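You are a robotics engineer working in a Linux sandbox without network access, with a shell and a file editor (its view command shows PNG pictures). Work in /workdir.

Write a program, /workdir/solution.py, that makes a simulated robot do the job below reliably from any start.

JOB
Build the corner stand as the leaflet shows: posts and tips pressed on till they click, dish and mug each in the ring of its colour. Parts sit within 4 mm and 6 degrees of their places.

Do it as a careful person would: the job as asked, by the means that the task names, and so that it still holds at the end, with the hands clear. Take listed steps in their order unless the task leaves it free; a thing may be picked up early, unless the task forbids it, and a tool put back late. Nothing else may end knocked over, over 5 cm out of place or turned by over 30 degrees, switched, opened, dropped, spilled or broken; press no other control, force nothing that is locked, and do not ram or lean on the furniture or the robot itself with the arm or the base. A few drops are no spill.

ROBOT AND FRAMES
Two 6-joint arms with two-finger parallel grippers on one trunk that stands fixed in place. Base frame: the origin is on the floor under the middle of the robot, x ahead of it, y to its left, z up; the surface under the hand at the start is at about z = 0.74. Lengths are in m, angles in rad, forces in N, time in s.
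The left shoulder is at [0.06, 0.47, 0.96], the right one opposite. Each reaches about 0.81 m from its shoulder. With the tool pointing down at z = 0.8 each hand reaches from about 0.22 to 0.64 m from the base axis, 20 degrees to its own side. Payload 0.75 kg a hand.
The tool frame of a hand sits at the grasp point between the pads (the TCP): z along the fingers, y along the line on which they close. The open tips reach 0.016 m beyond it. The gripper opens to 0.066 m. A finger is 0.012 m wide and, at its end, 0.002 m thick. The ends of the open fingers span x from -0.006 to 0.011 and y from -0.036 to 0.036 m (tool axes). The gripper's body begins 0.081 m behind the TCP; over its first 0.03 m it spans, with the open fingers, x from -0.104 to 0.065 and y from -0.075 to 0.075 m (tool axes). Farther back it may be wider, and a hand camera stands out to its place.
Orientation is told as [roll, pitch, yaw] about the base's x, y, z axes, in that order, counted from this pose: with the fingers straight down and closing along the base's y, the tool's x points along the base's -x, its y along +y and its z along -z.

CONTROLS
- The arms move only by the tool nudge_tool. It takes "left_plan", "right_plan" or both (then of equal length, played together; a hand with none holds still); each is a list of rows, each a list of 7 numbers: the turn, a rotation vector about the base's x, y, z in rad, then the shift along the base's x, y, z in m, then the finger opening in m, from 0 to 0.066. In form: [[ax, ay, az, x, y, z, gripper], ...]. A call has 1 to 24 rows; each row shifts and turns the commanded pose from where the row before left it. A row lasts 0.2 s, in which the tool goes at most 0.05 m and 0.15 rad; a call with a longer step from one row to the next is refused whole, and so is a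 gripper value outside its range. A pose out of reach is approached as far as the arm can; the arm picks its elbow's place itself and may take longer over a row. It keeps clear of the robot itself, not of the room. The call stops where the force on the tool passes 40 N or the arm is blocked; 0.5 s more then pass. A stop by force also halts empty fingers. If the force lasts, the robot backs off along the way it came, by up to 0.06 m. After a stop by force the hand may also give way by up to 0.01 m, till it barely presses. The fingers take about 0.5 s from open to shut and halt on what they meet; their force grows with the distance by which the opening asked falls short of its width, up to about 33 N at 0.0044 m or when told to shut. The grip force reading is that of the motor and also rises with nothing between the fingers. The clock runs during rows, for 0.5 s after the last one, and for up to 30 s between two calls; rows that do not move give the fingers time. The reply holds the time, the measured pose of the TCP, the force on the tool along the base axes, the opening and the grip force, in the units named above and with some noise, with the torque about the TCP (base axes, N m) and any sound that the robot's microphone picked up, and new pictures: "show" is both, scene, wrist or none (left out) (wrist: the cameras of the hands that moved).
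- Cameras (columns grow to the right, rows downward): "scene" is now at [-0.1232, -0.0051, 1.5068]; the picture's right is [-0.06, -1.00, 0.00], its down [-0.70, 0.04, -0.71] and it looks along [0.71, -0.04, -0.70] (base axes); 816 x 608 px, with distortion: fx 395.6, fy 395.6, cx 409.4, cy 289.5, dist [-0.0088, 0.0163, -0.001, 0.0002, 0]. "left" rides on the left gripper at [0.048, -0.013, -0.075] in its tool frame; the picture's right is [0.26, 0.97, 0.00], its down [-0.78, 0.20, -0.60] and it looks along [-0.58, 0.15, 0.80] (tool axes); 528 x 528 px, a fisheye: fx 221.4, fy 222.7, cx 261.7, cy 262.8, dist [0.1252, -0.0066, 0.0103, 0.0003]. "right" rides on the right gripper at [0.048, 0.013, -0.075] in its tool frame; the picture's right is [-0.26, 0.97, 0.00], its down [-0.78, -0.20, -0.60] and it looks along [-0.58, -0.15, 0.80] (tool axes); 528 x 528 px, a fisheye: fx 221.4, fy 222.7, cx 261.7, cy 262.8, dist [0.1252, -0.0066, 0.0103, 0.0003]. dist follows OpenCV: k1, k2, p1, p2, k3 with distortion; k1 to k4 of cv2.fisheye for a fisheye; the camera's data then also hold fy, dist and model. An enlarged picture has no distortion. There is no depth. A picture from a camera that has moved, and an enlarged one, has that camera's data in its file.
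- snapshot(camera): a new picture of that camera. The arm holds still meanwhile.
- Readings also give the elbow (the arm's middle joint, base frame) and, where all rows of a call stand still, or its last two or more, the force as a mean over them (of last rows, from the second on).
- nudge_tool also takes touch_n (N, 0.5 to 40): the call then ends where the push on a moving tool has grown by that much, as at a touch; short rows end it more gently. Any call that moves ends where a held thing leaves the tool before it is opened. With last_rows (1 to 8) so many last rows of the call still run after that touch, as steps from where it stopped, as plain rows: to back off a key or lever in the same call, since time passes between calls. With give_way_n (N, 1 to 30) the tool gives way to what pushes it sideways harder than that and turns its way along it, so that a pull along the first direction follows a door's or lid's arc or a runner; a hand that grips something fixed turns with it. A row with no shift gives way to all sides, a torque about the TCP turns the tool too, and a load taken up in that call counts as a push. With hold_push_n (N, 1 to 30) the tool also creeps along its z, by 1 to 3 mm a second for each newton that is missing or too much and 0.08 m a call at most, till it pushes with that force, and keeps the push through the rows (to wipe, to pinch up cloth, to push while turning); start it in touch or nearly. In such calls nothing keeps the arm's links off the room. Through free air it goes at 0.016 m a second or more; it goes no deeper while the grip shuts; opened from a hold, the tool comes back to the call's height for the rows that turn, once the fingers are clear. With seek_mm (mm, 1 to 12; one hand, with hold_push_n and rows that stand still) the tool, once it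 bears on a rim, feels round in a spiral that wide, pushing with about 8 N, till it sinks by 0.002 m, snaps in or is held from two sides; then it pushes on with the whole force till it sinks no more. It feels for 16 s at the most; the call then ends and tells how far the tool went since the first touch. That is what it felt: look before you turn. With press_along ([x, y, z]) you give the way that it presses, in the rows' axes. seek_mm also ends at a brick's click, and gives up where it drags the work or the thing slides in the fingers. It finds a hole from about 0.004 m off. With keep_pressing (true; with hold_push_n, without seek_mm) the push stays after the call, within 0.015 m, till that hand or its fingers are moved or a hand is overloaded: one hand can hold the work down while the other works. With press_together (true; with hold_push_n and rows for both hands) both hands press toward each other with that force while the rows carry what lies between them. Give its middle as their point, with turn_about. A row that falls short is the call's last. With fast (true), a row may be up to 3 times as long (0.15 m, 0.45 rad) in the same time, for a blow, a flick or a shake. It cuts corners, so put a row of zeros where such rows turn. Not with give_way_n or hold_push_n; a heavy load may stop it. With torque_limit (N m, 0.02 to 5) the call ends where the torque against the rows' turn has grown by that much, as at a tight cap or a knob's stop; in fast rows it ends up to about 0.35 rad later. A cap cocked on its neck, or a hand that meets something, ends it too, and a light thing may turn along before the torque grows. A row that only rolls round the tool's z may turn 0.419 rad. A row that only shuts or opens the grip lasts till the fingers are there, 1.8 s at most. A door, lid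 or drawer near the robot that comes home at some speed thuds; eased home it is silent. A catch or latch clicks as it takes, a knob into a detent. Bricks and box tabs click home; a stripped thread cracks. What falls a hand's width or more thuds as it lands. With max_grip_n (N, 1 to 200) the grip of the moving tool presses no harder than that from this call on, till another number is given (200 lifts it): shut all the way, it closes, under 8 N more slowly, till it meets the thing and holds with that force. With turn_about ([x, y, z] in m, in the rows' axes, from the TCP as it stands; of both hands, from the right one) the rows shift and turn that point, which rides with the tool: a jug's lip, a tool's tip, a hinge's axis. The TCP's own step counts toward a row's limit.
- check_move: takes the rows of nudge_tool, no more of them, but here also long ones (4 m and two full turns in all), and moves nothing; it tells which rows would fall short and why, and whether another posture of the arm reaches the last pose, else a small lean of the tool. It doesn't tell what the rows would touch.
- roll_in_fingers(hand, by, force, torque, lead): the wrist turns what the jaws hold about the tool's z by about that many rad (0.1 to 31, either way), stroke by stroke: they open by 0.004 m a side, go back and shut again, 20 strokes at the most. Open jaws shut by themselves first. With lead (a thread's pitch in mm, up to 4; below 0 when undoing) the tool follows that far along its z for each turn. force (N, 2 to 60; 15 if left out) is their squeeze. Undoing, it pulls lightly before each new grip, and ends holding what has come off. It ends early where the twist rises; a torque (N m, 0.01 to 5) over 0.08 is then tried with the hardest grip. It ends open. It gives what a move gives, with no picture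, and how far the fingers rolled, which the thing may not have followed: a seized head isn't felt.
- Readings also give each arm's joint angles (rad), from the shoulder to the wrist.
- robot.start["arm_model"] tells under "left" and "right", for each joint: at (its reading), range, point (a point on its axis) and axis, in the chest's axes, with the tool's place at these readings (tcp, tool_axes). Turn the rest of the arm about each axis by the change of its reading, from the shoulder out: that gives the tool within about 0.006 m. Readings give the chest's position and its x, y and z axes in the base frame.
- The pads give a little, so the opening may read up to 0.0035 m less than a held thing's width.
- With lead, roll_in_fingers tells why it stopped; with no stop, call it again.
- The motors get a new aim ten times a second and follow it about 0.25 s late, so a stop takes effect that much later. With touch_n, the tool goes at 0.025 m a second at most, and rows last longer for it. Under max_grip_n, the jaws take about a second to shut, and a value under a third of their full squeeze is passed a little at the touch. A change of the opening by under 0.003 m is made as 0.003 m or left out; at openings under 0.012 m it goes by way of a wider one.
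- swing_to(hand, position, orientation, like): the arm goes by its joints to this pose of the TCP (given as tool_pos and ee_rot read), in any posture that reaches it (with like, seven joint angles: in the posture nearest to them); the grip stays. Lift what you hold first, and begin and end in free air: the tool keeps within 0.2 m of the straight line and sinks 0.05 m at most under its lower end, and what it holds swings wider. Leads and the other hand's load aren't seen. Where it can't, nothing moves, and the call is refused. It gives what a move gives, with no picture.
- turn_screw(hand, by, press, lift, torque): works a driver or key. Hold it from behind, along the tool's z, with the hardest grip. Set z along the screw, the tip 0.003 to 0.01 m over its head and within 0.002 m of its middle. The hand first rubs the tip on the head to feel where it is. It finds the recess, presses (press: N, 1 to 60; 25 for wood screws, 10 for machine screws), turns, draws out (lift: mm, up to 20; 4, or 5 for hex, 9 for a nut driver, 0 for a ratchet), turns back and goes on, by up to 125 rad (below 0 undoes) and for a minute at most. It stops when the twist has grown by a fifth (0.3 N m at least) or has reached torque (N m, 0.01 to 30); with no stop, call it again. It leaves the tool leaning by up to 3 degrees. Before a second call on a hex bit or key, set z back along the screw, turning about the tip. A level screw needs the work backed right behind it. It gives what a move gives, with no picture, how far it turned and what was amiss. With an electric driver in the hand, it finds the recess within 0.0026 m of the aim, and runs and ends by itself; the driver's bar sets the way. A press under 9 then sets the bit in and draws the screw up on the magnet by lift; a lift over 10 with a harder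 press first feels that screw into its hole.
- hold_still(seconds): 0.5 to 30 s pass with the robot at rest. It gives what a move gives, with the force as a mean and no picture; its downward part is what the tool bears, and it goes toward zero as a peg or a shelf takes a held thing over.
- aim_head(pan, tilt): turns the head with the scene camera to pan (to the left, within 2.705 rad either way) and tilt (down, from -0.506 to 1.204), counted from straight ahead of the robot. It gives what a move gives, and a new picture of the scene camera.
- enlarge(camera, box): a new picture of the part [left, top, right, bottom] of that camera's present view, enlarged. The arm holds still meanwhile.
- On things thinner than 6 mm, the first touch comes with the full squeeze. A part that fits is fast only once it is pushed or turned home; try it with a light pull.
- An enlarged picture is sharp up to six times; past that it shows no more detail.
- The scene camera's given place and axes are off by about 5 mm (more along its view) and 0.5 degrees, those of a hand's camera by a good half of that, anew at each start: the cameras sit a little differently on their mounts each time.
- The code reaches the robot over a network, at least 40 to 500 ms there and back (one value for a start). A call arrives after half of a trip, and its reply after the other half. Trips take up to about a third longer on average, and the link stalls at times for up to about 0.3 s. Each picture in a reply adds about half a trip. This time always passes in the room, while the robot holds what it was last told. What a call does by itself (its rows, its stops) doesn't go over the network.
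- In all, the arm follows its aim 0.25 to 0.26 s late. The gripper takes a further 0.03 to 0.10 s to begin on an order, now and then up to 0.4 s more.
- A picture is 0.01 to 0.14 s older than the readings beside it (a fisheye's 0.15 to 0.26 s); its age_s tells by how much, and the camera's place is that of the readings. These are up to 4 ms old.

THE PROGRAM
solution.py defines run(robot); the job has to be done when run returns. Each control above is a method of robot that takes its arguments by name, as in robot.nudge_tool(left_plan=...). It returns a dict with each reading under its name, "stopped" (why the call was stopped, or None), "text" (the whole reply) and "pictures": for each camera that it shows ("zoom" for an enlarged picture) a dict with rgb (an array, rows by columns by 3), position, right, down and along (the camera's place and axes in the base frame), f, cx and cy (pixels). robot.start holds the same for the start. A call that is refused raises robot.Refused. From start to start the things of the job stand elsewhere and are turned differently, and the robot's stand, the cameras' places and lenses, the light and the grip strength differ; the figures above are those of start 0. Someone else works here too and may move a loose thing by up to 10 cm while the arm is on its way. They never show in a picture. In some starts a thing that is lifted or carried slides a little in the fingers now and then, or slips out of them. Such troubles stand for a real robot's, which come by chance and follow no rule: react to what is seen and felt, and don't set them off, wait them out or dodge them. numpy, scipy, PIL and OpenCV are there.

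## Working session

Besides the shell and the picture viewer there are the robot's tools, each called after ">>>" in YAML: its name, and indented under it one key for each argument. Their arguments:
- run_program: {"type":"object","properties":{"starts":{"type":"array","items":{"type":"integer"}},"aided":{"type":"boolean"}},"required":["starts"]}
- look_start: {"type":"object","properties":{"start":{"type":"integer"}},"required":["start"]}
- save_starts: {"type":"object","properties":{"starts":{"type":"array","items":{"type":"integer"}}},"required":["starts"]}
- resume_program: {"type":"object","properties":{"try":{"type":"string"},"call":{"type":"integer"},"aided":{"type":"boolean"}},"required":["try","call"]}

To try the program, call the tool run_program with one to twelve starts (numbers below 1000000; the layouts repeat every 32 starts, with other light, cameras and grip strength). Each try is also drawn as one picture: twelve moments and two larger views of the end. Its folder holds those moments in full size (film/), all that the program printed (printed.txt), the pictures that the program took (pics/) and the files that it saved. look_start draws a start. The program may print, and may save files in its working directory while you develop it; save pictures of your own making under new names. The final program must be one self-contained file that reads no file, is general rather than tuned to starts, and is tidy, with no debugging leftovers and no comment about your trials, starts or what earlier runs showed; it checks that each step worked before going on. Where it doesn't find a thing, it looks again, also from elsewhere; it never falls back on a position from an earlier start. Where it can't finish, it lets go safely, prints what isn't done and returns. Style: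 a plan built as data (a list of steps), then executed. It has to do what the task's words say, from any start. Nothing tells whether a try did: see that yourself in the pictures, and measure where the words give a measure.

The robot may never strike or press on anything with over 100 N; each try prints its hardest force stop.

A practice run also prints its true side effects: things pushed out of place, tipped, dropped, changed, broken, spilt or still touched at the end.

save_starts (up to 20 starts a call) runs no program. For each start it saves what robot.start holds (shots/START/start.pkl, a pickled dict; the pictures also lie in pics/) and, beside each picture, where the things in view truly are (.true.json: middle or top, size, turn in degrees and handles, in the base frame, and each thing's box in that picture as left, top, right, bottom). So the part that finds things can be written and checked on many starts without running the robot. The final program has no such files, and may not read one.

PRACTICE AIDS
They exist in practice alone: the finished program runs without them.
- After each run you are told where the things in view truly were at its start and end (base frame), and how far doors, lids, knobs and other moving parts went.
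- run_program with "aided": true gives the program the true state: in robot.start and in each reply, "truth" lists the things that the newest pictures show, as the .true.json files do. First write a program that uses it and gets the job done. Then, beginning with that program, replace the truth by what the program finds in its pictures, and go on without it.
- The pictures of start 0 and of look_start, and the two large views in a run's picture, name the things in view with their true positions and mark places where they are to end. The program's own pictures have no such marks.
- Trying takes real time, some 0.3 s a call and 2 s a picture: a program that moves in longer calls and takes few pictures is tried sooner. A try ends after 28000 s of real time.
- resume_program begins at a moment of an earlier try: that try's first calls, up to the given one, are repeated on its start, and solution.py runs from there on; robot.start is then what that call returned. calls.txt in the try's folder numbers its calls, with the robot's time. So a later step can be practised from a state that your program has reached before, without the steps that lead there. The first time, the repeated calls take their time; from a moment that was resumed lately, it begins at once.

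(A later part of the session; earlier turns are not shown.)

```bash
cd /workdir && cat src/d_vision.py
```

```text
# ----------------------------------------------------------------------------
# Pictures, and fitting the models' edges to them
# ----------------------------------------------------------------------------

def camera_pose(picture):
    u, _, v = np.linalg.svd(np.array([picture["right"], picture["down"], picture["along"]], float).T)
    return pose(picture["position"], u @ v)


def features(rgb):
    """Brightness, orange against blue and green, on the scale of LOOKS."""
    red, green, blue = np.moveaxis(rgb, -1, 0)
    total = red + green + blue + 30
    return np.stack([0.12 * np.log(total / 3), (red - blue) / total, (green - (red + blue) / 2) / total], -1)


def sample(image, pixels):
    flat = np.asarray(pixels, np.float32).reshape(-1, 2)
    grid = np.resize(flat, (len(flat) // 1024 + 1, 1024, 2))
    values = cv2.remap(image, grid, None, cv2.INTER_LINEAR, borderMode=cv2.BORDER_REPLICATE)
    return values.reshape(-1, image.shape[2])[:len(flat)].reshape(*np.shape(pixels)[:-1], image.shape[2])


class Rig:
    """What a camera rides on."""

    def __init__(self, frame):
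        self.pose = frame


class View:
    """A picture taken by a camera that sits at `mount` on `rig`."""

    def __init__(self, picture, rig, mount=np.eye(4)):
        self.rig, self.mount = rig, mount
        self.focal = np.array([picture["f"], picture.get("fy", picture["f"])], float)
        self.middle = np.array([picture["cx"], picture["cy"]], float)
        self.model, self.dist = picture.get("model"), picture.get("dist")
        self.rgb = picture["rgb"].astype(np.float32)
        self.size = np.array(self.rgb.shape[1::-1])
        self.gradients = {}

    @property
    def pose(self):
        return self.rig.pose @ self.mount

    @property
    def eye(self):
        return self.pose[:3, 3]

    def project(self, points):
        p = apply(inv(self.pose), points)
        if self.model == "fisheye":
            angle = np.arctan2(np.hypot(p[..., :1], p[..., 1:2]), p[..., 2:])
            xy = unit(p[..., :2]) * angle * np.polyval([*self.dist[::-1], 1], angle ** 2)
        else:
            xy = p[..., :2] / np.maximum(p[..., 2:], 1e-4)
            if self.model:
                k1, k2, p1, p2, k3 = self.dist
                r2 = np.minimum((xy ** 2).sum(-1, keepdims=True), 4.0)
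                xy = xy * (np.polyval([k3, k2, k1, 1], r2) + 2 * xy @ [[p2], [p1]]) + r2 * [p2, p1]
        return xy * self.focal + self.middle

    def rays(self, pixels):
        xy = (pixels - self.middle) / self.focal
        if self.model == "fisheye":
            angles = np.linspace(0, 1.7, 600)
            angle = np.interp(norm(xy, axis=1), angles * np.polyval([*self.dist[::-1], 1], angles ** 2), angles)
            local = np.c_[unit(xy) * np.sin(angle)[:, None], np.cos(angle)]
        else:
            if self.model:
                xy = cv2.undistortPoints(xy[:, None], np.eye(3), np.array(self.dist, float))[:, 0]
            local = unit(np.c_[xy, np.ones(len(xy))])
        return local @ self.pose[:3, :3].T

    def shows(self, pixels, border=4):
        inside = ((pixels > border) & (pixels < self.size - 1 - border)).all(-1)
        if self.model == "fisheye":
            inside &= norm(pixels - self.middle, axis=-1) < 275
        return inside

    def scale_at(self, point):
        """About how many pixels a metre takes at that point."""
        return self.focal[0] / norm(point - self.eye)

    def detail(self, point):
        """The same, but nothing where the point is not in the picture."""
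        return self.scale_at(point) * self.shows(self.project(point), 15)

    def gradient(self, blur):
        """The steps of the features along the rows and along the columns, as high as they are at an edge."""
        if blur not in self.gradients:
            down, right = np.gradient(cv2.GaussianBlur(features(self.rgb), (0, 0), blur), axis=(0, 1))
            self.gradients[blur] = np.dstack([right, down]) * float(2.5 * np.hypot(blur, 1))
        return self.gradients[blur]


class Edges:
    """The points of a thing's edges at which a view should show a change of colour."""

    def __init__(self, view, thing, things, spacing=5.0):
        self.view, self.thing = view, thing
        eye, scale = view.eye, view.scale_at(thing.centre)
        pieces = [piece for solid in thing.solids
                  for piece in solid.edges(apply(inv(thing.pose), eye), max(spacing / scale, 0.0006))]
        local, along = (np.vstack(part) for part in zip(*pieces))
        points, along = apply(thing.pose, local), along @ thing.pose[:3, :3].T
        shown = view.shows(view.project(points)) & ((points - eye) @ view.pose[:3, Z] > 0.005)
        local, points, along = local[shown], points[shown], along[shown]
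        across = unit(np.cross(points - eye, along))
        beside = points + np.multiply.outer([-2.5 / scale - 0.0003, -0.0003, 0.0003, 2.5 / scale + 0.0003], across)
        depth, material, owner = (a.reshape(4, -1) for a in cast(things, eye, unit(beside - eye).reshape(-1, 3)))
        changes = np.nan_to_num(np.diff(LOOK[material], axis=0))
        change, (before, size, after) = changes[1], norm(changes, axis=2)
        front = np.argmin(depth[1:3], axis=0) + 1, np.arange(len(points))
        keep = ((owner[front] == things.index(thing)) & (abs(depth[front] - norm(points - eye, axis=1)) < 0.008)
                & (size > 0.05) & (np.maximum(before, after) < 0.35 * size)
                & ~np.isin(material, (MATERIAL["robot"], MATERIAL["room"])).any(0)
                & ((material != MATERIAL["steel"]).all(0) | (material == MATERIAL["bamboo"]).any(0)))
        self.local, self.change, self.wooden = local[keep], change[keep], WOODEN[material[:, keep]].all(0)
        self.outward = -np.diff((owner[1:3, keep] == things.index(thing)).astype(int), axis=0)[0]
        self.pixels = self.targets = view.project(points[keep])
        self.normals = unit(view.project(points[keep] + 1e-4 * along[keep]) - self.pixels)[:, ::-1] * [1, -1]
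        side = view.project(points[keep] + 1e-4 * across[keep]) - self.pixels
        self.normals *= np.sign((side * self.normals).sum(1, keepdims=True))
        self.found = np.zeros(len(self.local), bool)

    def __len__(self):
        return len(self.local)

    def strength(self, steps, some=slice(None)):
        """The share of the expected change that is in these steps; between two kinds of wood any change counts."""
        change = self.change[some]
        expected = (steps * (change / (change ** 2).sum(1, keepdims=True))).sum(-1)
        return np.where(self.wooden[some], np.hypot(2 * steps[..., 0], steps[..., 1]) / 0.13, expected)

    def search(self, reach):
        """Looks up to `reach` pixels across each edge for the change of colour."""
        offsets = np.arange(-reach - 4, reach + 4.1, 0.5)[:, None]
        line, along = self.pixels + offsets[..., None] * self.normals, self.normals[:, ::-1] * [1, -1]
        strip = np.mean([sample(self.view.rgb, line + k * along) for k in (-1.5, 0, 1.5)], axis=0)
        step = self.strength(8 * gaussian_filter1d(features(strip), 2.0, axis=0, order=1))
        peak = (step >= np.roll(step, 1, 0)) & (step > np.roll(step, -1, 0)) & (abs(offsets) <= reach)
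        merit = np.where(peak, np.minimum(step, 1.2) * np.exp(-(offsets / (1.3 * reach)) ** 2), 0)
        best, points = merit.argmax(0), np.arange(len(self))
        self.found = (merit[best, points] > 0) & (step[best, points] > 0.17)
        # The features tell which edge it is, but lean toward its dark side: the plain colours tell where it lies.
        slope = norm(gaussian_filter1d(strip, 1.5, axis=0, order=1), axis=-1)
        best = np.where(abs(offsets - offsets[best, 0]) <= 1.5, slope, 0).argmax(0).clip(1, len(offsets) - 2)
        before, top, after = (slope[best + k, points] for k in (-1, 0, 1))
        offset = offsets[best, 0] + 0.25 * np.clip((before - after) / np.minimum(before - 2 * top + after, -1e-9), -1, 1)
        self.targets = self.pixels + np.where(self.found, offset, 0)[:, None] * self.normals

    def errors(self):
        return ((self.targets - self.view.project(apply(self.thing.pose, self.local))) * self.normals).sum(1)

    def contrast(self, gradient, pixels, some=slice(None)):
        """For each set of places of the points: how well the edges show there, 1 at best."""
        steps, (x, y) = sample(gradient, pixels), self.normals[some].T[..., None]
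        across = self.strength(x * steps[..., :3] + y * steps[..., 3:], some)
        along = self.strength(y * steps[..., :3] - x * steps[..., 3:], some)
        return np.clip(2.5 * (across - abs(along)), -0.3, 1).mean(-1)

    def motion(self, body):
        """How the points move in the picture with a twist of a body."""
        sign = self.thing.moves_with(body) - (body is self.view.rig)
        if not sign:
            return np.zeros((len(self), 2, 6))
        points = apply(self.thing.pose, self.local)
        here = self.view.project(points)
        shift = np.stack([self.view.project(points + 1e-5 * axis) - here for axis in np.eye(3)], -1) / 1e-5
        return sign * np.concatenate([shift, np.cross((points - body.pose[:3, 3])[:, None], shift)], -1)

    def slopes(self, free):
        """How the errors fall with a twist of each free body."""
        return np.hstack([np.einsum("ij,ijk->ik", self.normals, self.motion(body)) for body in free])


def all_edges(views, things, subjects):
    return [edges for view in views for thing in subjects if len(edges := Edges(view, thing, things))]


def likeness(views, things, subjects):
    """How well the subjects' edges show in the pictures (1 at best), and how many points of them are in sight."""
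    edges = all_edges(views, things, subjects)
    count = sum(map(len, edges))
    return sum(len(e) * e.contrast(e.view.gradient(1), e.pixels) for e in edges) / (count + 3), count


def move_body(body, twist, things):
    """Twists a body, and with it what it holds."""
    before = body.pose
    body.pose = twisted(before, twist)
    for thing in things:
        if thing is not body and thing.moves_with(body):
            thing.pose = body.pose @ inv(before) @ thing.pose


def hunt(views, things, subjects, body, covariance, effort=1.0):
    """Tries many likely twists of a body, and applies the one that lays the edges best on the pictures."""
    edges = all_edges(views, things, subjects)
    if not edges:
        return
    some = slice(None, None, sum(map(len, edges)) // 200 + 1)
    root = np.linalg.cholesky(covariance)
    motions = [e.motion(body)[some] @ root for e in edges]
    shares = np.array([len(m) for m in motions]) / sum(map(len, motions))
    random, best = np.random.default_rng(0), np.zeros((1, 6))
    for width, count in zip((1.3, 0.45, 0.2, 0.1), (effort * np.array([4000, 2000, 1000, 1000])).astype(int)):
        tries = np.vstack([best, np.resize(best, (count, 6)) + width * random.standard_normal((count, 6))])
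        score = -0.004 * (tries ** 2).sum(1)
        for e, motion, share in zip(edges, motions, shares):
            blur = 2 ** int(np.log2(np.clip(width * np.median(norm(motion, axis=(1, 2))) / 2.5, 1, 8)))
            pixels = e.pixels[some] + np.einsum("ijk,nk->nij", motion, tries)
            score += share * e.contrast(e.view.gradient(blur), pixels, some)
        best = tries[np.argsort(-score)[:25]]
    move_body(body, root @ best[0], things)


def fit(views, things, subjects, priors, reaches=(8, 5, 3), starts=None):
    """Moves the bodies in `priors` (body: covariance) till the subjects' edges lie on the pictures.

    `starts` has the poses from which some priors count. Returns the covariance of each body.
    """
    free = list(priors)
    firmness = block_diag(*[inv(priors[body]) for body in free])
    moved = np.concatenate([twist_between((starts or {}).get(body, body.pose), body.pose) for body in free])
    for reach in reaches:
        edges = all_edges(views, things, subjects)
        for e in edges:
            e.search(reach)
        slopes = [e.slopes(free) for e in edges]
        for width in (0.6 * reach, 0.35 * reach, 0.25 * reach):
            normal, pull = firmness.copy(), -firmness @ moved
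            for e, slope in zip(edges, slopes):
                noise = np.hypot(1.0, 0.00025 * e.view.scale_at(e.thing.centre))
                errors = e.errors()
                weight = e.found / (1 + (errors / width) ** 2) ** 2 / noise ** 2
                # A whole outline may show a little too wide or too narrow: that tells nothing of the distance.
                swell = weight * e.outward
                weighted = slope.T * weight - np.outer(slope.T @ swell, swell) / (swell @ e.outward + 2 / noise ** 2)
                normal += weighted @ slope
                pull += weighted @ errors
            step = np.linalg.solve(normal, pull)
            moved = moved + step
            for body, twist in zip(free, step.reshape(-1, 6)):
                move_body(body, twist, things)
    covariance = inv(normal)
    return {body: covariance[6 * k:6 * k + 6, 6 * k:6 * k + 6] for k, body in enumerate(free)}


def scan(view, things, floors, kind, attitudes, within):
    """Scores and poses at which one more thing, resting on one of the floors, would fit the picture."""
    grid = np.mgrid[0:view.size[1]:3, 0:view.size[0]:3][::-1]
    pixels = grid.reshape(2, -1).T
    rays = view.rays(pixels)
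    depth, material, _ = cast(floors, view.eye, rays)
    spots = view.eye + rays * np.minimum(depth, 9)[:, None]
    explained = np.isfinite(cast([thing for thing in things if thing not in floors], view.eye, rays)[0])
    explained = cv2.dilate(explained.reshape(grid.shape[1:]).astype(np.float32), np.ones((3, 3)))
    gradient = view.gradient(1.5 if kind in ROUND else 2.5)
    gradient = gradient * (1 - cv2.resize(explained, tuple(view.size.tolist())))[..., None]
    usable = np.flatnonzero(view.shows(pixels) & within(spots))
    patches = np.c_[pixels // (0.25 * view.focal), material][usable]
    guesses = []
    for patch in np.unique(patches, axis=0):
        places = spots[usable[(patches == patch).all(1)]]
        middle, floor = places.mean(0), "table or tray" if kind == "base" else list(LOOKS)[int(patch[2])]
        backdrop = Thing("floor", pose(middle), [box((-2, 2), (-2, 2), (-0.02, 0), floor)])
        for attitude in attitudes:
            thing = Thing(kind, pose(middle) @ attitude)
            edges = Edges(view, thing, [thing, backdrop], 3.0)
            if len(edges) < 10:
                continue
            points, shifts = apply(thing.pose, edges.local), places - middle
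            for count, keep in ((14, len(shifts) // 30 + 10), (60, 25)):
                some = slice(None, None, max(1, len(points) // count))
                scores = edges.contrast(gradient, view.project(points[some] + shifts[:, None]), some)
                order = np.argsort(-scores)[:keep]
                shifts, scores = shifts[order], scores[order]
            guesses += zip(scores, pose(shifts) @ thing.pose)
    return guesses


def colouring(view, things, thing):
    """How well a view shows a thing's colours where it has them, or no blue and green on a thing that has none."""
    pixels = view.project(thing.centre) + thing.size * view.scale_at(thing.centre) * DISC
    pixels = pixels[view.shows(pixels)]
    _, material, owner = cast(things, view.eye, view.rays(pixels))
    own = owner == things.index(thing)
    hues, shown = LOOK[material[own], 1:], features(sample(view.rgb, pixels))[own, 1:]
    coloured = norm(hues, axis=1) > 0.2
    if thing.kind == "base":
        return max(0, 1 - 20 * ((shown[:, 0] < -0.15) | (shown[:, 1] > 0.12)).sum() / (own.sum() + 1))
    right = coloured & ((shown * hues).sum(1) > 0.35 * (hues ** 2).sum(1))
    return min(1, 1.3 * (right.sum() + 1) / (coloured.sum() + 1))
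```

```bash
cd /workdir && cat src/e_arm.py
```

```text
# ----------------------------------------------------------------------------
# The arms
# ----------------------------------------------------------------------------

OPEN = 0.066
ROW_SHIFT, ROW_TURN, MAX_ROWS = 0.045, 0.135, 24
FINGERS_DOWN = about(Y, np.pi)

# Waist, shoulder, elbow, forearm roll, wrist and tool roll: all zero with the arm stretched straight ahead.
JOINT_AXES = (Z, Y, Y, X, Y, X)
JOINT_LOW = np.array([-2.0, -2.7, 0.45, -2.9, 0.22, -2.9])
JOINT_HIGH = np.array([2.0, -0.17, 2.7, 2.9, 2.12, 2.9])
SLACK = np.array([1.4, 11.0, 5.0, 2.2, 2.8, 1.8]) * 1e-3  # half of each joint's friction band, rad
STIFFNESS = np.array([76.0, 295.0, 295.0, 62.0, 125.0, 10.0])  # of each joint's motor, N m per rad


def leaning(heading, lean):
    """The tool's pose with the fingers leaning from straight down toward a heading."""
    return about(Z, heading) @ about(Y, -np.asarray(lean)) @ FINGERS_DOWN


class Linkage:
    """The kinematics of an arm."""

    def __init__(self, model, chest):
        joints = np.array([*np.array(model["point"])[[1, 3, 5]], model["tcp"]]) + chest
        self.shoulder = joints[0]
        self.upper, self.fore, self.hand = norm(np.diff(joints, axis=0), axis=1)

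    def frames(self, joints):
        """The frame at each joint, and last that of the tool."""
        frames = [pose(self.shoulder)]
        for axis, angle, length in zip(JOINT_AXES, joints.T, (0, self.upper, self.fore, 0, 0, self.hand)):
            frames.append(frames[-1] @ about(axis, angle) @ pose((length, 0, 0)))
        return frames[:-1] + [frames[-1] @ about(Y, np.pi / 2)]

    def tool(self, joints):
        return self.frames(joints)[-1]

    def joints(self, tools, least_bend=0.0):
        """The joint angles for poses of the tool; a pose out of reach is drawn in toward the shoulder."""
        x, y, z = (tools[..., :3, 3] - self.hand * tools[..., :3, Z] - self.shoulder).T
        cosine = (x * x + y * y + z * z - self.upper ** 2 - self.fore ** 2) / (2 * self.upper * self.fore)
        waist, bend = np.arctan2(y, x), np.arccos(np.clip(cosine, -1, np.cos(least_bend)))
        pitch = -np.arctan2(z, np.hypot(x, y)) - np.arctan2(np.sin(bend), self.upper / self.fore + np.cos(bend))
        wrist = about(Y, -pitch - bend) @ about(Z, -waist) @ tools @ about(Y, -np.pi / 2)
        return np.stack([waist, pitch, bend, np.arctan2(wrist[..., 1, 0], -wrist[..., 2, 0]),
                         np.arccos(np.clip(wrist[..., 0, 0], -1, 1)),
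                         np.arctan2(wrist[..., 0, 1], wrist[..., 0, 2])], -1)

    def jacobian(self, joints, point=(0, 0, 0)):
        """How a point of the tool moves and turns with each joint."""
        *frames, tool = self.frames(joints)
        axes = np.array([frame[:3, axis] for frame, axis in zip(frames, JOINT_AXES)])
        return np.vstack([np.cross(axes, apply(tool, point) - np.array(frames)[:, :3, 3]).T, axes.T])


class Arm:
    """One arm. Its `pose` is where the tool truly is: the readings, corrected by what the cameras saw."""

    def __init__(self, robot, name):
        self.robot, self.name, self.side = robot, name, 1 if name == "left" else -1
        self.linkage = Linkage(robot.start["arm_model"][name], np.array(robot.start["chest position"]))
        # The errors of the readings: in the joints, in the shoulder's place, in the tool's frame,
        # and one in the tool's frame that wanders as the arm moves.
        self.error, self.wander = np.zeros(21), spread(0.0012, 0.007)
        self.covariance = block_diag(np.diag(np.square([0.025, 0.01, 0.015, 0.06, 0.03, 0.03, 0.008, 0.008, 0.003])),
                                     spread(0.003, 0.012), self.wander)
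        self.hand, self.limbs = (Thing(kind, pose(), hand_solids(self.side, OPEN)) for kind in ("hand", "limbs"))
        self.held, self.clicked, self.joints, self.bad_postures = None, False, np.zeros(6), []
        self.read(robot.start)
        self.camera = Rig(inv(self.pose) @ camera_pose(robot.start["pictures"][name]))
        # The motors' aim lies beyond the joints by a sag, and by the friction band on the side last taken up.
        self.aim, self.sag, self.slack, self.opening = self.joints, np.zeros(6), np.zeros(6), OPEN

    @property
    def pose(self):
        return self.hand.pose

    def reading(self, name):
        return np.array(self.reply[f"{self.name}_{name}"], float)

    def read(self, reply):
        self.reply = reply
        self.clicked |= "snap" in str(reply.get("heard"))
        axes = Rotation.from_euler("xyz", self.reading("ee_rot")).as_matrix()
        joints = self.linkage.joints(pose(self.reading("tool_pos"), axes) @ FINGERS_DOWN)
        kept = np.exp(-norm(joints - self.joints))
        fade = np.r_[np.ones(15), np.full(6, kept)]
        self.error, self.covariance = fade * self.error, np.outer(fade, fade) * self.covariance
        self.covariance[15:, 15:] += (1 - kept ** 2) * self.wander
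        self.joints, self.gap = joints, float(self.reading("finger_gap"))
        before, self.hand.pose = self.pose, self.true_pose(joints)
        if self.held:
            self.held.pose = self.pose @ inv(before) @ self.held.pose
        self.hand.reshape(hand_solids(self.side, self.gap))
        self.limbs.reshape(limb_solids([frame[:3, 3] for frame in self.linkage.frames(joints + self.error[:6])[1:4]]))

    def tool_error(self):
        return twisted(pose(), self.error[9:15] + self.error[15:])

    def true_pose(self, joints):
        return pose(self.error[6:9]) @ self.linkage.tool(joints + self.error[:6]) @ self.tool_error()

    def joints_for(self, goals, least_bend=0.0):
        tools = pose(-self.error[6:9]) @ goals @ inv(self.tool_error())
        return self.linkage.joints(tools, least_bend + self.error[2]) - self.error[:6]

    def heading(self, point):
        x, y, _ = point - self.linkage.shoulder
        return np.arctan2(y, x)

    def bringing(self, frame, height):
        """The tool's pose that brings the held part to a height over a frame."""
        return raised(frame, height) @ inv(self.held.pose) @ self.pose

    def error_slopes(self):
        axes = block_diag(self.pose[:3, :3], self.pose[:3, :3])
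        return np.hstack([self.linkage.jacobian(self.joints + self.error[:6]), np.eye(6, 3), axes, axes])

    def doubt(self):
        """The covariance of the tool's true pose."""
        slopes = self.error_slopes()
        return slopes @ self.covariance @ slopes.T + spread(0.0002, 0.001)

    def looseness(self, slide):
        """The covariance of the held thing's pose; it slides between the pads more readily than across them."""
        axes, lever = self.pose[:3, :3], self.held.place - self.pose[:3, 3]
        carry = np.block([[axes, np.cross(axes.T, lever).T], [np.zeros((3, 3)), axes]])
        return carry @ np.diag(np.square([slide, 0.0007, slide, 0.025, 20 * slide, 0.025])) @ carry.T

    def learn(self, doubt_left):
        """Takes over a pose of the hand that was found in a picture."""
        slopes, doubt = self.error_slopes(), self.doubt()
        gain = self.covariance @ slopes.T @ inv(doubt)
        for _ in range(3):
            self.error = self.error + gain @ twist_between(self.true_pose(self.joints), self.pose)
        self.error[15:] += slopes[:, 15:].T @ twist_between(self.true_pose(self.joints), self.pose)
        self.covariance = self.covariance - gain @ (doubt - doubt_left) @ gain.T

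    def play(self, aims, free=True):
        """Leads the motors' aim through a list of joint angles."""
        rows, before = [], self.joints
        for aim in aims:
            twist = twist_between(self.linkage.tool(self.aim), self.linkage.tool(aim))
            count = int(max(norm(twist[:3]) / ROW_SHIFT, norm(twist[3:]) / ROW_TURN)) + 1
            rows += [[*map(float, np.roll(twist / count, 3)), float(self.opening)]] * count
            self.aim = aim
        for first in range(0, len(rows), MAX_ROWS):
            self.read(self.robot.nudge_tool(**{f"{self.name}_plan": rows[first:first + MAX_ROWS]}))
            stop = self.reply["stopped"] or next((key for key in self.reply if "out of reach" in key), None)
            if stop:
                self.aim, self.slack = self.joints + self.sag + self.strain(), np.zeros(6)
                raise Trouble(f"the {self.name} arm stopped: {stop}")
        if free:
            lag, moved = self.aim - self.joints - self.sag, self.joints - before
            excess = lag - np.where(moved * self.slack > 0.002, self.slack * SLACK, np.clip(lag, -SLACK, SLACK))
            self.sag = self.sag + excess * (1.0 if norm(moved) > 0.15 else 0.5)

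    def strain(self):
        """How far the motors' aim lies beyond the joints, going by the force that is read."""
        load = np.r_[self.reading("ft_force"), self.reading("torque")]
        return -self.linkage.jacobian(self.joints).T @ load / STIFFNESS

    def aims_along(self, path):
        """The aims that lead through a list of joint angles, with each joint's friction band taken up."""
        aims = []
        for joints, target in zip([self.joints, *path], path):
            self.slack = np.where(abs(target - joints) > 2e-4, np.sign(target - joints), self.slack)
            aims.append(target + self.sag + self.slack * SLACK)
        return aims

    def follow(self, path, free=True):
        """Goes through a list of joint angles and comes to rest gently."""
        *path, last, end = [self.joints, *path]
        self.play(self.aims_along([*path, last, *easing(last, end)][1:]), free)

    def move(self, goal, stride=0.02, free=True):
        """Goes to a true pose along a straight line."""
        twist = twist_between(self.pose, goal)
        count = int(max(norm(twist[:3]) / stride, norm(twist[3:]) / 0.08)) + 1
        line = np.array([twisted(self.pose, twist * k / count) for k in range(1, count + 1)])
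        path = self.joints_for(line, JOINT_LOW[2] - 0.05)
        if abs(np.diff([self.joints, *path], axis=0)).max() > 0.8:
            raise Trouble(f"the {self.name} wrist cannot follow a straight line here")
        self.follow(path, free)

    def settle(self, goal, point, across=0.0007, angle=0.025, tries=4):
        """Brings a point of the tool to where it would be at the goal, as nearly as a few small steps can."""
        tolerance = np.array([across, across, 0.002, angle, angle, angle])
        for _ in range(tries):
            miss = twist_between(self.pose @ pose(point), goal @ pose(point))
            if norm(miss[:2]) < across and (abs(miss) < tolerance).all():
                return
            jacobian = self.linkage.jacobian(self.joints + self.error[:6], point)
            step = self.least_step(jacobian / tolerance[:, None], miss / tolerance)
            self.play(easing(self.aim, np.where(step == 0, self.aim, self.aims_along([self.joints + step])[0])))

    def least_step(self, jacobian, miss):
        """The joints' step for a small miss; a joint turns back through its friction band only if it must."""
        choices = []
        for still in itertools.product((False, True), repeat=2):
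            moving, step = ~np.array([False, *still, False, False, False]), np.zeros(6)
            step[moving] = np.linalg.lstsq(jacobian[:, moving], miss, rcond=None)[0]
            scatter = moving * (0.0003 + 0.15 * abs(step) + 0.1 * SLACK * abs(np.sign(step) - self.slack))
            choices.append((norm(jacobian @ step - miss) ** 2 + norm(jacobian * scatter) ** 2, step))
        return min(choices, key=lambda choice: choice[0])[1]

    def press(self, goal, point, forces):
        """Presses down at a point of the tool with one force after the other, and keeps the tool straight over the goal.

        It ends early at a click, or where the tool sinks away.
        """
        def held():
            return self.joints_for(raised(goal, self.pose[2, 3] - goal[2, 3]))

        start, trim = self.pose, np.zeros(6)
        for force in forces:
            levers = -self.linkage.jacobian(self.joints + self.error[:6], point)[Z]
            self.slack = np.clip(levers / 0.05, -1, 1) * (force > 0)
            aim = held() + self.sag + self.slack * SLACK + trim + force * levers / STIFFNESS
            self.play(np.linspace(self.aim, aim, 4)[1:], free=False)
            LOG("press", self, force, goal)
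            if self.clicked or self.pose[2, 3] < start[2, 3] - 0.007:
                return
            trim += 0.5 * (held() - self.joints)

    def grip(self, opening):
        self.opening = opening
        self.rest()

    def rest(self):
        self.play([self.aim], free=False)


def easing(start, end):
    return [start + share * (end - start) for share in (0.6, 0.9, 1.0)]
```

```bash
cd /workdir && cat src/f_scene.py
```

```text
# ----------------------------------------------------------------------------
# What is where
# ----------------------------------------------------------------------------

REACH_LOW, REACH_HIGH = np.array([0.17, -0.7]), np.array([0.87, 0.85])
CAMERA_DOUBT = spread(0.005, 0.01)
LOOK_ALIKES = [("tray",), ("leaflet",), FLAT, ("post",), ("mug",), ("dish",), ("tip",)]
SEEN = 0.35  # the least likeness of a thing that is taken to be there


def attitudes_of(kind):
    """Lists of the ways in which a thing may rest, the usual ones first."""
    if kind == "tray":
        return [upright(kind, 60)[:30]]
    if kind == "leaflet":
        return [about(Z, np.linspace(-0.4, 0.4, 11))]
    if kind not in ROUND:
        return [upright(kind, 40)]
    if kind == "tip":
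        return [[pose(), *lying(kind, 12)]]
    return [[pose()]] + ([lying(kind, 32)] if kind in LYING_RADIUS else [])


def sliding(thing, shift):
    """The covariance of a thing that may have slid on what it rests on; a lying post may have an end on something."""
    rise = shift / 2 if thing.kind == "post" and thing.lies else 1e-5
    return spread(shift, rise / thing.size, rise, shift / thing.size)


def overlaps(thing, others):
    """Whether a thing would stand where one of the others is."""
    spots = thing.centre[:2] + thing.size * DISC
    spots = spots[heights([thing], spots)[1] >= 0]
    return (heights(others, spots)[0] > thing.corners[:, Z].min() + 0.004).mean() > 0.08


class Scene:
    """The things on the table, as the cameras have seen them."""

    def __init__(self, robot, arms):
        self.robot, self.arms = robot, arms
        self.table = Thing("table", pose((0.4, 0.08, TABLE_TOP)))
        self.things = [self.table]
        self.head = Rig(camera_pose(robot.start["pictures"]["scene"]))
        self.doubted = []  # places at which a hand's camera did not show what was expected

    @property
    def bodies(self):
        """The things and the arms."""
        return self.things + [body for arm in self.arms for body in (arm.hand, arm.limbs)]

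    def of_kind(self, *kinds):
        return [thing for thing in self.things if thing.kind in kinds]

    def loose(self, *kinds):
        return [thing for thing in self.of_kind(*kinds) if not thing.holder]

    def missing(self, kind):
        return STOCK[kind] - len(self.of_kind(kind))

    def work_area(self):
        """The near right and the far left corner of the part of the table that the arms can reach."""
        corners = self.table.corners[:, :2]
        return np.maximum(corners.min(0) + 0.01, REACH_LOW), np.minimum(corners.max(0) - 0.01, REACH_HIGH)

    def in_work_area(self, points):
        low, high = self.work_area()
        return ((points[:, :2] > low) & (points[:, :2] < high)).all(1)

    def aim_head(self):
        x, y, z = np.r_[np.mean(self.work_area(), axis=0), TABLE_TOP] - self.head.pose[:3, 3]
        reply = self.robot.aim_head(pan=float(np.arctan2(y, x)), tilt=float(np.arctan2(-z, np.hypot(x, y))))
        self.head.pose = camera_pose(reply["pictures"]["scene"])

    def view(self, arm=None, points=None):
        """A new picture by an arm's camera or else the head's, enlarged round some points if they are given."""
        camera, *carrier = (arm.name, arm.hand, arm.camera.pose) if arm else ("scene", self.head)
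        if points is None:
            return View(self.robot.snapshot(camera=camera)["pictures"][camera], *carrier)
        whole = View(self.robot.start["pictures"][camera], *carrier)
        pixels = whole.project(points)
        size = whole.size * np.clip((np.ptp(pixels, axis=0) / whole.size).max() * 1.1, 1 / 6, 0.9)
        corner = np.clip((pixels.min(0) + pixels.max(0) - size) / 2, 0, whole.size - size)
        reply = self.robot.enlarge(camera=camera, box=[int(side) for side in (*corner, *(corner + size))])
        return View(reply["pictures"]["zoom"], *carrier)

    def calibrate_camera(self, arm):
        """Finds how the camera sits on the hand, from where it shows the open fingertips."""
        pictures = [self.robot.start["pictures"][arm.name], self.robot.snapshot(camera=arm.name)["pictures"][arm.name]]
        views = [View(picture, arm.camera) for picture in pictures]
        fingers = Thing("fingers", pose(), fingertips(OPEN, "finger"))
        things = [fingers, Thing("backdrop", pose(), [box((-5, 5), (-5, 5), (0.3, 0.4), "paper")])]
        start, doubt = arm.camera.pose, spread(0.003, 0.004)
        hunt(views, things, [fingers], arm.camera, doubt)
        fit(views, things, [fingers], {arm.camera: doubt / 4}, (4, 3, 3), {arm.camera: start})
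        LOG("camera", arm.name, twist_between(start, arm.camera.pose), likeness(views, things, [fingers]))

    def landmarks(self):
        return [thing for thing in self.of_kind(*STOCK) if thing.kind != "leaflet" and not thing.in_hand]

    def refine(self, views, head_doubt):
        """Lays all known things on the head's pictures, and so finds how the head truly stands."""
        landmarks = self.landmarks()
        fit(views, self.bodies, landmarks,
            {self.head: head_doubt, **{thing: sliding(thing, 0.01) for thing in landmarks if not thing.holder}})

    def survey(self):
        """Checks from the head that every thing is where it was, and looks for those that are not."""
        low, high = self.work_area()
        strips = np.linspace(low[Y], high[Y], 10)
        views = [self.view()] + [self.view(points=level(list(itertools.product((low[X], high[X]), sides)), TABLE_TOP))
                                 for sides in zip(strips[0::2], strips[3::2])]
        if self.landmarks():
            self.follow_stand(views)
            self.refine(views, CAMERA_DOUBT / 25)
        for thing in self.landmarks():
            if not thing.fast and not any(other.holder is thing for other in self.things):
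                quality, share = self.sighting(views, thing)
                LOG("recheck", thing, quality, share)
                if quality < SEEN / 2 and share > 0.4:
                    self.things.remove(thing)
        self.search(views)

    def follow_stand(self, views):
        """Finds the stand again, with all that is on it, if it has been moved."""
        for base in self.of_kind("base"):
            parts = [thing for thing in self.things if thing.moves_with(base)]
            before, best = base.pose, likeness(views, self.bodies, parts)[0]
            if best < SEEN:
                for shift in (0.05, 0.015):
                    hunt(views[:1], self.bodies, parts, base, spread(shift, 1e-4, 1e-4, 4 * shift))
                if likeness(views, self.bodies, parts)[0] < best:
                    move_body(base, twist_between(base.pose, before), self.things)

    def sighting(self, views, thing):
        """The likeness of a thing to these views, and the share of its outline that nothing hides."""
        bodies = self.bodies + [thing] * (thing not in self.things)
        quality, count = likeness(views, bodies, [thing])
        if thing.kind in PARTS:
            quality *= colouring(max(views, key=lambda view: view.detail(thing.centre)), bodies, thing)
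        return quality, count / (likeness(views, [self.table, thing], [thing])[1] + 1)

    def search(self, views):
        """Looks in these views for the things whose places are not known, at last also on the base and the shelves."""
        from_head = views[0].rig is self.head
        for kinds in LOOK_ALIKES if from_head else LOOK_ALIKES[2:]:
            grounds = [("table",) if "tray" in kinds else ("table", "tray")] + [FLAT] * (kinds[0] in ROUND)
            for ground, attitudes in itertools.product(grounds, attitudes_of(kinds[0])):
                if not any(map(self.missing, kinds)):
                    break
                guess = functools.partial(self.guesses, kinds, attitudes, self.of_kind(*ground))
                shown, guesses = views, guess(views[1:] if from_head and kinds[0] in ROUND else views[:1])
                if from_head and "tip" in kinds and self.arms:
                    shown = self.close_ups(guesses)
                    guesses = guess(shown)
                self.find(kinds, shown, guesses)
                if from_head and kinds[0] in ("tray", "base"):
                    self.refine(views, CAMERA_DOUBT)
                if "tray" in kinds and not self.missing("tray"):
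                    self.table.pose = pose(np.mean([tray.place for tray in self.of_kind("tray")], axis=0))

    def close_ups(self, things):
        views = []
        for thing in things:
            if not any(view.shows(view.project(thing.centre), 60) for view in views):
                views.append(self.view(points=thing.centre[None]))
        return views

    def guesses(self, kinds, attitudes, floors, views):
        """Things at the poses at which a quick scan of the views finds their outline best."""
        kind, count = kinds[0], 2 * sum(map(self.missing, kinds)) + 4
        scanned = [guess for view in views for guess in scan(view, self.bodies, floors, kind, attitudes, self.in_work_area)]
        chosen, places = [], 0
        for score, frame in sorted(scanned, key=lambda guess: -guess[0]):
            thing = Thing(kind, frame)
            near = [other for other in chosen if norm(other.centre - thing.centre) < 0.35 * thing.size + 0.005]
            if places == count or score < SEEN / 2:
                break
            if (len(near) < 4 and all(norm(twist_between(other.pose, frame)[3:]) > 0.7 for other in near)
                    and (kind not in ROUND or self.in_work_area(thing.corners).all())):
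                chosen.append(thing)
                places += not near
        return chosen

    def find(self, kinds, views, guesses):
        """Adds the best matches among some guesses for the missing things of kinds that have the same outline."""
        candidates = [Thing(kind, guess.pose) for guess in guesses for kind in kinds if self.missing(kind)]
        for thing in candidates:
            self.slide_to_fit(views, thing)

        def merit(thing):
            others = self.of_kind("tray") if thing.kind == "tray" else self.of_kind(*PARTS, "leaflet")
            if not self.missing(thing.kind) or overlaps(thing, others):
                return 0
            quality, share = self.sighting(views, thing)
            return quality * min(1, 2 * share) * 0.6 ** self.doubts(thing)

        while candidates:
            merits = {thing: merit(thing) for thing in candidates}
            best = max(merits, key=merits.get)
            LOG("found", best.kind, merits[best], best, False, sorted(merits.values())[::-1])
            if merits[best] < (0.7 * SEEN if best.kind == "tray" else SEEN):
                return
            self.things.append(best)
            candidates = [thing for thing in candidates if thing is not best and merits[thing] > SEEN / 2]

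    def slide_to_fit(self, views, thing):
        """Slides a resting thing to where it fits the views best, and gives its likeness there."""
        bodies = self.bodies + [thing] * (thing not in self.things)
        hunt(views, bodies, [thing], thing, sliding(thing, 0.002 + 0.06 * thing.size), 0.25)
        fit(views, bodies, [thing], {thing: sliding(thing, 0.004)}, (5, 3))
        return likeness(views, bodies, [thing])[0]

    def doubts(self, thing):
        return sum(norm(thing.centre - place) < 0.008 for place in self.doubted)

    def doubt(self, thing):
        """Notes that a thing may not be where it was seen; a small one on the table is then looked for anew."""
        self.doubted.append(thing.centre)
        if thing.kind in ROUND and not thing.holder and thing.corners[:, Z].min() < TABLE_TOP + 0.01:
            self.things.remove(thing)

    def look(self, arm, part=None, support=None):
        """Finds from an arm's camera where its hand truly is, and where the things near it are.

        The part is the one that the hand is about to take, holds or has let go. Unless it stands on the table,
        the head's camera looks at it from a second side.
        """
        arm.rest()
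        views = [self.view(arm)]
        landmarks = [thing for thing in self.landmarks() if norm(thing.centre - views[0].eye) < 0.35 + thing.size]
        starts = {body: body.pose for body in (self.head, *self.bodies)}
        priors = {arm.hand: arm.doubt(), **{thing: sliding(thing, 0.0015) for thing in landmarks if not thing.holder}}
        hunt(views, self.bodies, landmarks, arm.hand, 2 * arm.doubt())
        if part and (support or part.in_hand or part.lies):
            views.append(self.view(points=np.vstack([thing.corners for thing in (part, support) if thing])))
            priors[self.head] = CAMERA_DOUBT / 10
            if support and support.holder:
                priors[support] = sliding(support, 0.0005)
            fit(views, self.bodies, [thing for thing in landmarks if thing is not part], priors, (6,), starts)
        if part:
            priors[part] = self.hunt_held(views, arm) if part.in_hand else self.hunt_resting(views, part, support)
        subjects = landmarks + [part] * (part not in (None, *landmarks))
        doubts = fit(views, self.bodies, subjects, priors,
                     starts={body: frame for body, frame in starts.items() if body is not part})
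        LOG("look", self, arm, part, views, subjects, starts,
            (likeness(views[:1], self.bodies, landmarks)[0], likeness(views, self.bodies, [part])[0] if part else 1))
        unseen = self.unseen(views, landmarks, part, support)
        # What is only seen in passing keeps the place that the head found for it.
        updated = [] if unseen else [arm.hand, part, support and support.root]
        for body, frame in starts.items():
            if body is self.head or not any(body.moves_with(other) for other in updated):
                body.pose = frame
        if unseen:
            raise Trouble(f"the {arm.name} camera does not show the {unseen} where expected")
        arm.learn(doubts[arm.hand] + spread(0.0004, 0.002))
        return views

    def hunt_held(self, views, arm):
        """Finds a held part again if it has slid in the fingers, and gives the covariance of its pose."""
        part, slide = arm.held, 0.001
        for reach in (0.003, 0.01):
            expected, before = part.pose, likeness(views, self.bodies, [part])[0]
            if reach > 0.003 and before > SEEN:
                break
            hunt(views, self.bodies, [part], part, arm.looseness(reach))
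            if likeness(views, self.bodies, [part])[0] > before + 0.15:
                slide = 0.003
            else:
                part.pose = expected
        return arm.looseness(slide)

    def hunt_resting(self, views, part, support):
        """Finds a resting part, and which way round a lying one is; gives the covariance of its pose."""
        doubt = spread(0.002, 0.03) if support else sliding(part, 0.004)
        hunt(views, self.bodies, [part], part, doubt)
        if part.lies:
            ways = [part.pose, pose(part.centre) @ about(Z, np.pi) @ pose(-part.centre) @ part.pose]
            ways += [pose(part.centre - LYING_RADIUS["tip"] * UP)] * (part.kind == "tip")
            fits = []
            for way in ways:
                part.pose = way
                fits.append((self.slide_to_fit(views, part) + 0.05 * (way is ways[0]), part.pose))
            LOG("ways", [round(fitted[0], 2) for fitted in fits])
            part.pose = max(fits, key=lambda fitted: fitted[0])[1]
        return doubt

    def unseen(self, views, landmarks, part, support):
        """Names what the views ought to show and do not; away from the table the other parts do not matter."""
        if likeness(views[:1], self.bodies, landmarks)[0] < SEEN:
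            return "things near it"
        others = [thing for thing in landmarks if not (support or thing.holder or self.doubts(thing))]
        for thing in filter(None, [part, support, *others]):
            quality, count = likeness(views, self.bodies, [thing])
            if thing is part:
                gone = quality < (SEEN / 2 if support or part.in_hand else SEEN)
            else:
                gone = count > 40 and quality < (SEEN if thing is support else SEEN / 4)
            if gone:
                self.doubt(thing)
                return thing.kind
        return None
```

```bash
cd /workdir && cat src/g_routes.py
```

```text
# ----------------------------------------------------------------------------
# Grasps, and routes from where a part is to its seat
# ----------------------------------------------------------------------------

# The ways to hold each round part: the width between the fingers, how far off the axis and how high they hold it,
# how far beyond the TCP, and what that costs.
HOLDS = {"post": [(0.018, 0, 0.068, 0.002, 0.0), (0.018, 0, 0.068, 0.011, 0.5)],
         "tip": [(0.02, 0, 0.0145, 0.009, 0.0), (0.02, 0, 0.012, 0.011, 0.5)],
         "dish": [(0.056, 0, 0.016, 0.009, 0.5), (WALL, 0.0265, 0.016, 0.009, 0.0), (WALL, -0.0265, 0.016, 0.009, 0.0)],
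         "mug": [(0.048, 0, 0.052, 0.002, 0.0), (0.048, 0, 0.06, 0.011, 0.8)]}
RELAY_COST = 5.0


class Grasp(NamedTuple):
    tool: np.ndarray    # the tool's pose in the part's frame
    width: np.ndarray   # of the part between the fingers
    cost: np.ndarray


class Route(NamedTuple):
    cost: float
    part: Thing
    arm: Arm
    tool: np.ndarray    # the tool's pose as it takes the part
    width: float
    ghosts: list        # if the part is only set aside: things that it is to keep clear of, though they are not there


def cheapest(routes):
    return min(routes, key=lambda route: route.cost)


def opening_for(width):
    return np.minimum(width + 0.02, OPEN)


def grasps_of(kind):
    """All the grasps of a part: a round one is held by its sides or its wall, a shelf by its wall."""
    def fingers_at(point, heading, leans, depth, width, costs):
        return pose(point) @ leaning(heading, leans) @ pose((-0.003, 0, -depth)), np.full(len(leans), width), costs

    families = []
    for width, aside, height, depth, cost in HOLDS.get(kind, ()):
        leans = np.arange(-3.1, 3.15, 0.1) if kind in ("post", "tip") else np.arange(-0.3, 1.0 if aside else 1.5, 0.05)
        families.append(fingers_at((0, aside, height), 0, leans, depth, width, cost + np.minimum((leans - 0.35) ** 2, 1.5)))
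    if kind not in HOLDS:
        leans, wall = np.arange(-0.3, 0.75, 0.1), quadrant(WALL / 2)
        for start, end, share in ((0, 1, 0.42), (0, 1, 0.54), (-1, 0, 0.58), (-1, 0, 0.46), (4, 5, 0.5), (9, 10, 0.5)):
            along = wall[end] - wall[start]
            families += [fingers_at((*wall[start] + share * along, 0.022), np.arctan2(y, x), leans, 0.009, WALL, (leans - 0.2) ** 2)
                         for x, y in (along, -along)]
    return Grasp(*map(np.concatenate, zip(*families)))


def same_poses(kind, frame):
    """The poses in which a part looks as it does in this one, and in which the fingers can get round it."""
    return frame @ all_round(1 if kind not in ROUND else 24 if abs(frame[2, 2]) > 0.5 else 2)


def surface_points(solid, spacing):
    points = []
    for a, b, c in solid.corners()[ConvexHull(solid.corners()).simplices]:
        count = int(max(norm(b - a), norm(c - a), norm(c - b)) / spacing * 1.5) + 1
        points += [a + (i * (b - a) + j * (c - a)) / count for i in range(count + 1) for j in range(count + 1 - i)]
    points = np.array(points)
    return np.vstack([solid.corners(), points[np.unique(points // spacing, axis=0, return_index=True)[1]]])


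@functools.cache
def hand_points(side):
    """Points on the shut hand, how they move as it opens, and the distance that each is to keep."""
    parts = list(map(surface_points, hand_solids(side, 0), (0.005, 0.005, 0.012, 0.012, 0.02, 0.028, 0.02, 0.014)))
    points = np.vstack(parts)
    parting = np.repeat([-0.5, 0.5, -0.5, 0.5, 0, 0, 0, 0], list(map(len, parts)))
    return points, np.outer(parting, (0, 1, 0)), 0.08 * (FINGER[0][2] - points[:, Z])


class Terrain:
    """The things as seen from straight above: how high they reach, and how much room there is beside them."""

    CELL, LAYER = 0.0025, 0.003
    CORNER = REACH_LOW - 0.05

    def __init__(self, things):
        self.cells = np.stack(np.meshgrid(*map(np.arange, self.CORNER, REACH_HIGH + 0.1, [self.CELL] * 2), indexing="ij"), -1)
        self.height = heights(things, self.cells.reshape(-1, 2))[0].reshape(self.cells.shape[:2])
        levels = np.arange(TABLE_TOP + 1e-4, self.height.max() + self.LAYER, self.LAYER)
        self.beside = np.array([cv2.distanceTransform((self.height < z).astype(np.uint8), cv2.DIST_L2, 5).clip(0, 255)
                                .astype(np.uint8) for z in levels])

    def room_at(self, points):
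        """How far each point could be moved sideways before it met something."""
        row, column = np.moveaxis(np.clip((points[..., :2] - self.CORNER) / self.CELL + 0.5, 0,
                                          np.array(self.height.shape) - 1).astype(int), -1, 0)
        layer = np.clip((points[..., Z] - TABLE_TOP) / self.LAYER + 1, 0, len(self.beside) - 1).astype(int)
        return np.where(points[..., Z] > self.height[row, column], self.beside[layer, row, column] - 0.5, -1) * self.CELL

    def room(self, arm, joints, opening, under=0.001, load=np.zeros((0, 3))):
        """The room round an arm in each posture, with some points that it carries and a gap kept under it all."""
        points, parting, margins = hand_points(arm.side)
        _, _, elbow, wrist, *_ = arm.linkage.frames(joints + arm.error[:6])
        forearm = np.linspace(elbow[:, :3, 3], wrist[:, :3, 3], 12, axis=1)
        tools = arm.true_pose(joints)
        points = np.hstack([apply(tools, points + np.multiply.outer(opening, parting)), apply(tools, load), forearm])
        margins = np.r_[margins, np.zeros(len(load)), np.full(12, 0.05)]
        return (self.room_at(points - np.outer(margins + under, UP)) - margins).min(1)

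    def free_spots(self, radius):
        """Places among the things, and so surely over the table, where the floor is level and clear all round."""
        outline = self.cells[self.height > TABLE_TOP + 0.001]
        sides = ConvexHull(outline).equations
        disc = cv2.getStructuringElement(cv2.MORPH_ELLIPSE, (2 * int(radius / self.CELL) + 1,) * 2)
        free = ((cv2.dilate(self.height, disc) - cv2.erode(self.height, disc) < 0.001) & (self.height < TABLE_TOP + 0.007)
                & (self.cells @ sides[:, :2].T + sides[:, 2] < -0.02).all(-1))
        spots, depths = np.dstack([self.cells, self.height])[free], cv2.distanceTransform(free.astype(np.uint8), cv2.DIST_L2, 5)[free]
        chosen = []
        while len(spots):
            chosen.append(spots[depths.argmax()])
            apart = norm(spots - chosen[-1], axis=1) > 0.045
            spots, depths = spots[apart], depths[apart]
        return chosen

    def path(self, arm, goal, opening):
        """Joint angles that lead straight up, across at the least safe height, and straight down to the goal."""
        load = np.zeros((0, 3))
        if arm.held:
            load = apply(inv(arm.pose) @ arm.held.pose, np.vstack([surface_points(s, 0.012) for s in arm.held.solids]))
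        for height in max(arm.pose[2, 3], goal[2, 3]) + np.arange(0, 0.4, 0.025):
            up, down = (arm.joints_for(raised(end, np.linspace(0, height - end[2, 3], int((height - end[2, 3]) / 0.025) + 2)),
                                       JOINT_LOW[2]).clip(JOINT_LOW - 0.1, JOINT_HIGH) for end in (arm.pose, goal))
            across = np.linspace(up[-1], down[-1], int(max(abs(down[-1] - up[-1]) / (0.045, 0.06, 0.1, 0.12, 0.12, 0.12))) + 2)
            path = np.vstack([up[1:], across[1:], down[-2::-1]])
            if self.room(arm, across, opening, 0.025, load).min() > 0.025 and abs(np.diff(path, axis=0)).max() < 0.6:
                return path
        raise Trouble(f"the {arm.name} arm has no free way")


class Planner:
    """Chooses the arm, the grasp and any stops on the table by which a part gets to its seat."""

    def __init__(self, scene, part, seat, ghosts=(), leniency=0.0):
        self.arms, self.part, self.seats = scene.arms, part, same_poses(part.kind, seat)
        self.grasps, self.ghosts, self.leniency = grasps_of(part.kind), ghosts, leniency
        others = [thing for thing in scene.things if thing is not part]
        self.now = Terrain(others)
        self.later = Terrain([*others, *ghosts]) if ghosts else self.now

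    def costs(self, terrain, arm, frames, grasps, leniency):
        """How awkward it is to hold the part in each frame by each grasp; infinite where it can't be done."""
        tools, openings = (frames[:, None] @ grasps.tool).reshape(-1, 4, 4), np.tile(opening_for(grasps.width), len(frames))
        costs, usable = np.full(len(tools), np.inf), np.flatnonzero(tools[:, 2, Z] < -0.25)
        margin = np.array([0.0, 0.02, 0.05, 0.15, 0.08, 0.15]) * (1 - leniency)
        for height in (0.025, 0.0):
            joints = arm.joints_for(raised(tools[usable], height)).reshape(-1, 6)
            within = ((joints > JOINT_LOW + margin) & (joints < JOINT_HIGH - margin)).all(1)
            usable, joints = usable[within], joints[within]
        for some in np.array_split(np.arange(len(usable)), len(usable) // 300 + 1) if len(usable) else ():
            room = terrain.room(arm, joints[some], openings[usable[some]], 0.001 - 0.002 * leniency)
            _, _, bend, roll, wrist, spin = joints[some].T
            costs[usable[some]] = np.where(
                room < 0.003 - 0.002 * leniency, np.inf,
                (0.006 / room.clip(0.001, 0.02)) ** 2 + (np.maximum(0.95 - bend, 0) / 0.33) ** 2
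                + (np.maximum(0.7 - wrist, 0) / 0.35) ** 2 + 0.6 * roll ** 2 + 0.08 * spin ** 2
                + sum(1.5 * np.exp(-(norm(joints[some] - bad, axis=1) / 0.4) ** 2) for bad in arm.bad_postures))
        return costs.reshape(len(frames), len(grasps.tool))

    def direct(self):
        """For each arm and grasp: the cost of going straight to the seat."""
        return {arm: self.costs(self.later, arm, self.seats, self.grasps, self.leniency).min(0) + self.grasps.cost
                for arm in self.arms}

    def relays(self):
        """Poses in which the part may be put down, the cost of going on from each, and the cost for each arm
        and grasp of going by way of them."""
        kind = self.part.kind
        attitudes = [pose()] if kind in ROUND else list(upright(kind, 12))
        if self.part.lies and kind in LYING_RADIUS:
            attitudes += list(lying(kind, 12))
        stops = [same_poses(kind, pose(spot) @ attitude)
                 for spot in self.later.free_spots(0.7 * self.part.size + 0.01) for attitude in attitudes]
        if not stops:
            raise Trouble(f"there is no room to put the {kind} down")
        sizes = [len(stop) for stop in stops]
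        reach = {arm: np.minimum.reduceat(self.costs(self.later, arm, np.vstack(stops), self.grasps, self.leniency),
                                          np.cumsum(sizes) - sizes) for arm in self.arms}
        relayed = self.direct
        for _ in range(3):
            rest = RELAY_COST + np.min([(reach[arm] + np.minimum(self.direct[arm], relayed[arm])).min(1)
                                        for arm in self.arms], axis=0)
            relayed = {arm: (reach[arm] + rest[:, None]).min(0) + self.grasps.cost for arm in self.arms}
        return np.vstack(stops), np.repeat(rest, sizes), relayed

    def pick(self, onward, terrain):
        """The best first grasp of a resting part, given for each arm and grasp the cost of going on."""
        frames, routes = same_poses(self.part.kind, self.part.pose), []
        for arm in self.arms:
            costs = self.costs(terrain, arm, frames, self.grasps, self.leniency) + onward[arm]
            frame, grasp = np.unravel_index(costs.argmin(), costs.shape)
            routes.append(Route(costs.min(), self.part, arm, frames[frame] @ self.grasps.tool[grasp],
                                self.grasps.width[grasp], self.ghosts))
        return cheapest(routes)

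    def straight(self):
        return self.pick(self.direct, self.now)

    def relayed(self):
        return self.pick(self.relays[2], self.now)

    def hemmed_in(self):
        """Whether the part will be hard to take once the ghosts are there."""
        anywhere = dict.fromkeys(self.arms, self.grasps.cost)
        return self.pick(anywhere, self.later).cost > self.pick(anywhere, self.now).cost + RELAY_COST

    def place(self, arm, to_seat):
        """Where a held part is to go next: its pose there, and whether that is its seat."""
        grasp = Grasp((inv(self.part.pose) @ arm.pose)[None], np.array([arm.gap]), 0.0)
        costs = self.costs(self.later, arm, self.seats, grasp, 1.0)[:, 0] + (0 if to_seat else np.inf)
        if costs.min() > RELAY_COST + 3:
            stops, rest, _ = self.relays
            others = self.costs(self.later, arm, stops, grasp, 1.0)[:, 0] + np.minimum(rest, 100)
            if others.min() < costs.min():
                return stops[others.argmin()], False
        if np.isinf(costs.min()):
            raise Trouble(f"there is no place for the {self.part.kind}")
        return self.seats[costs.argmin()], True
```

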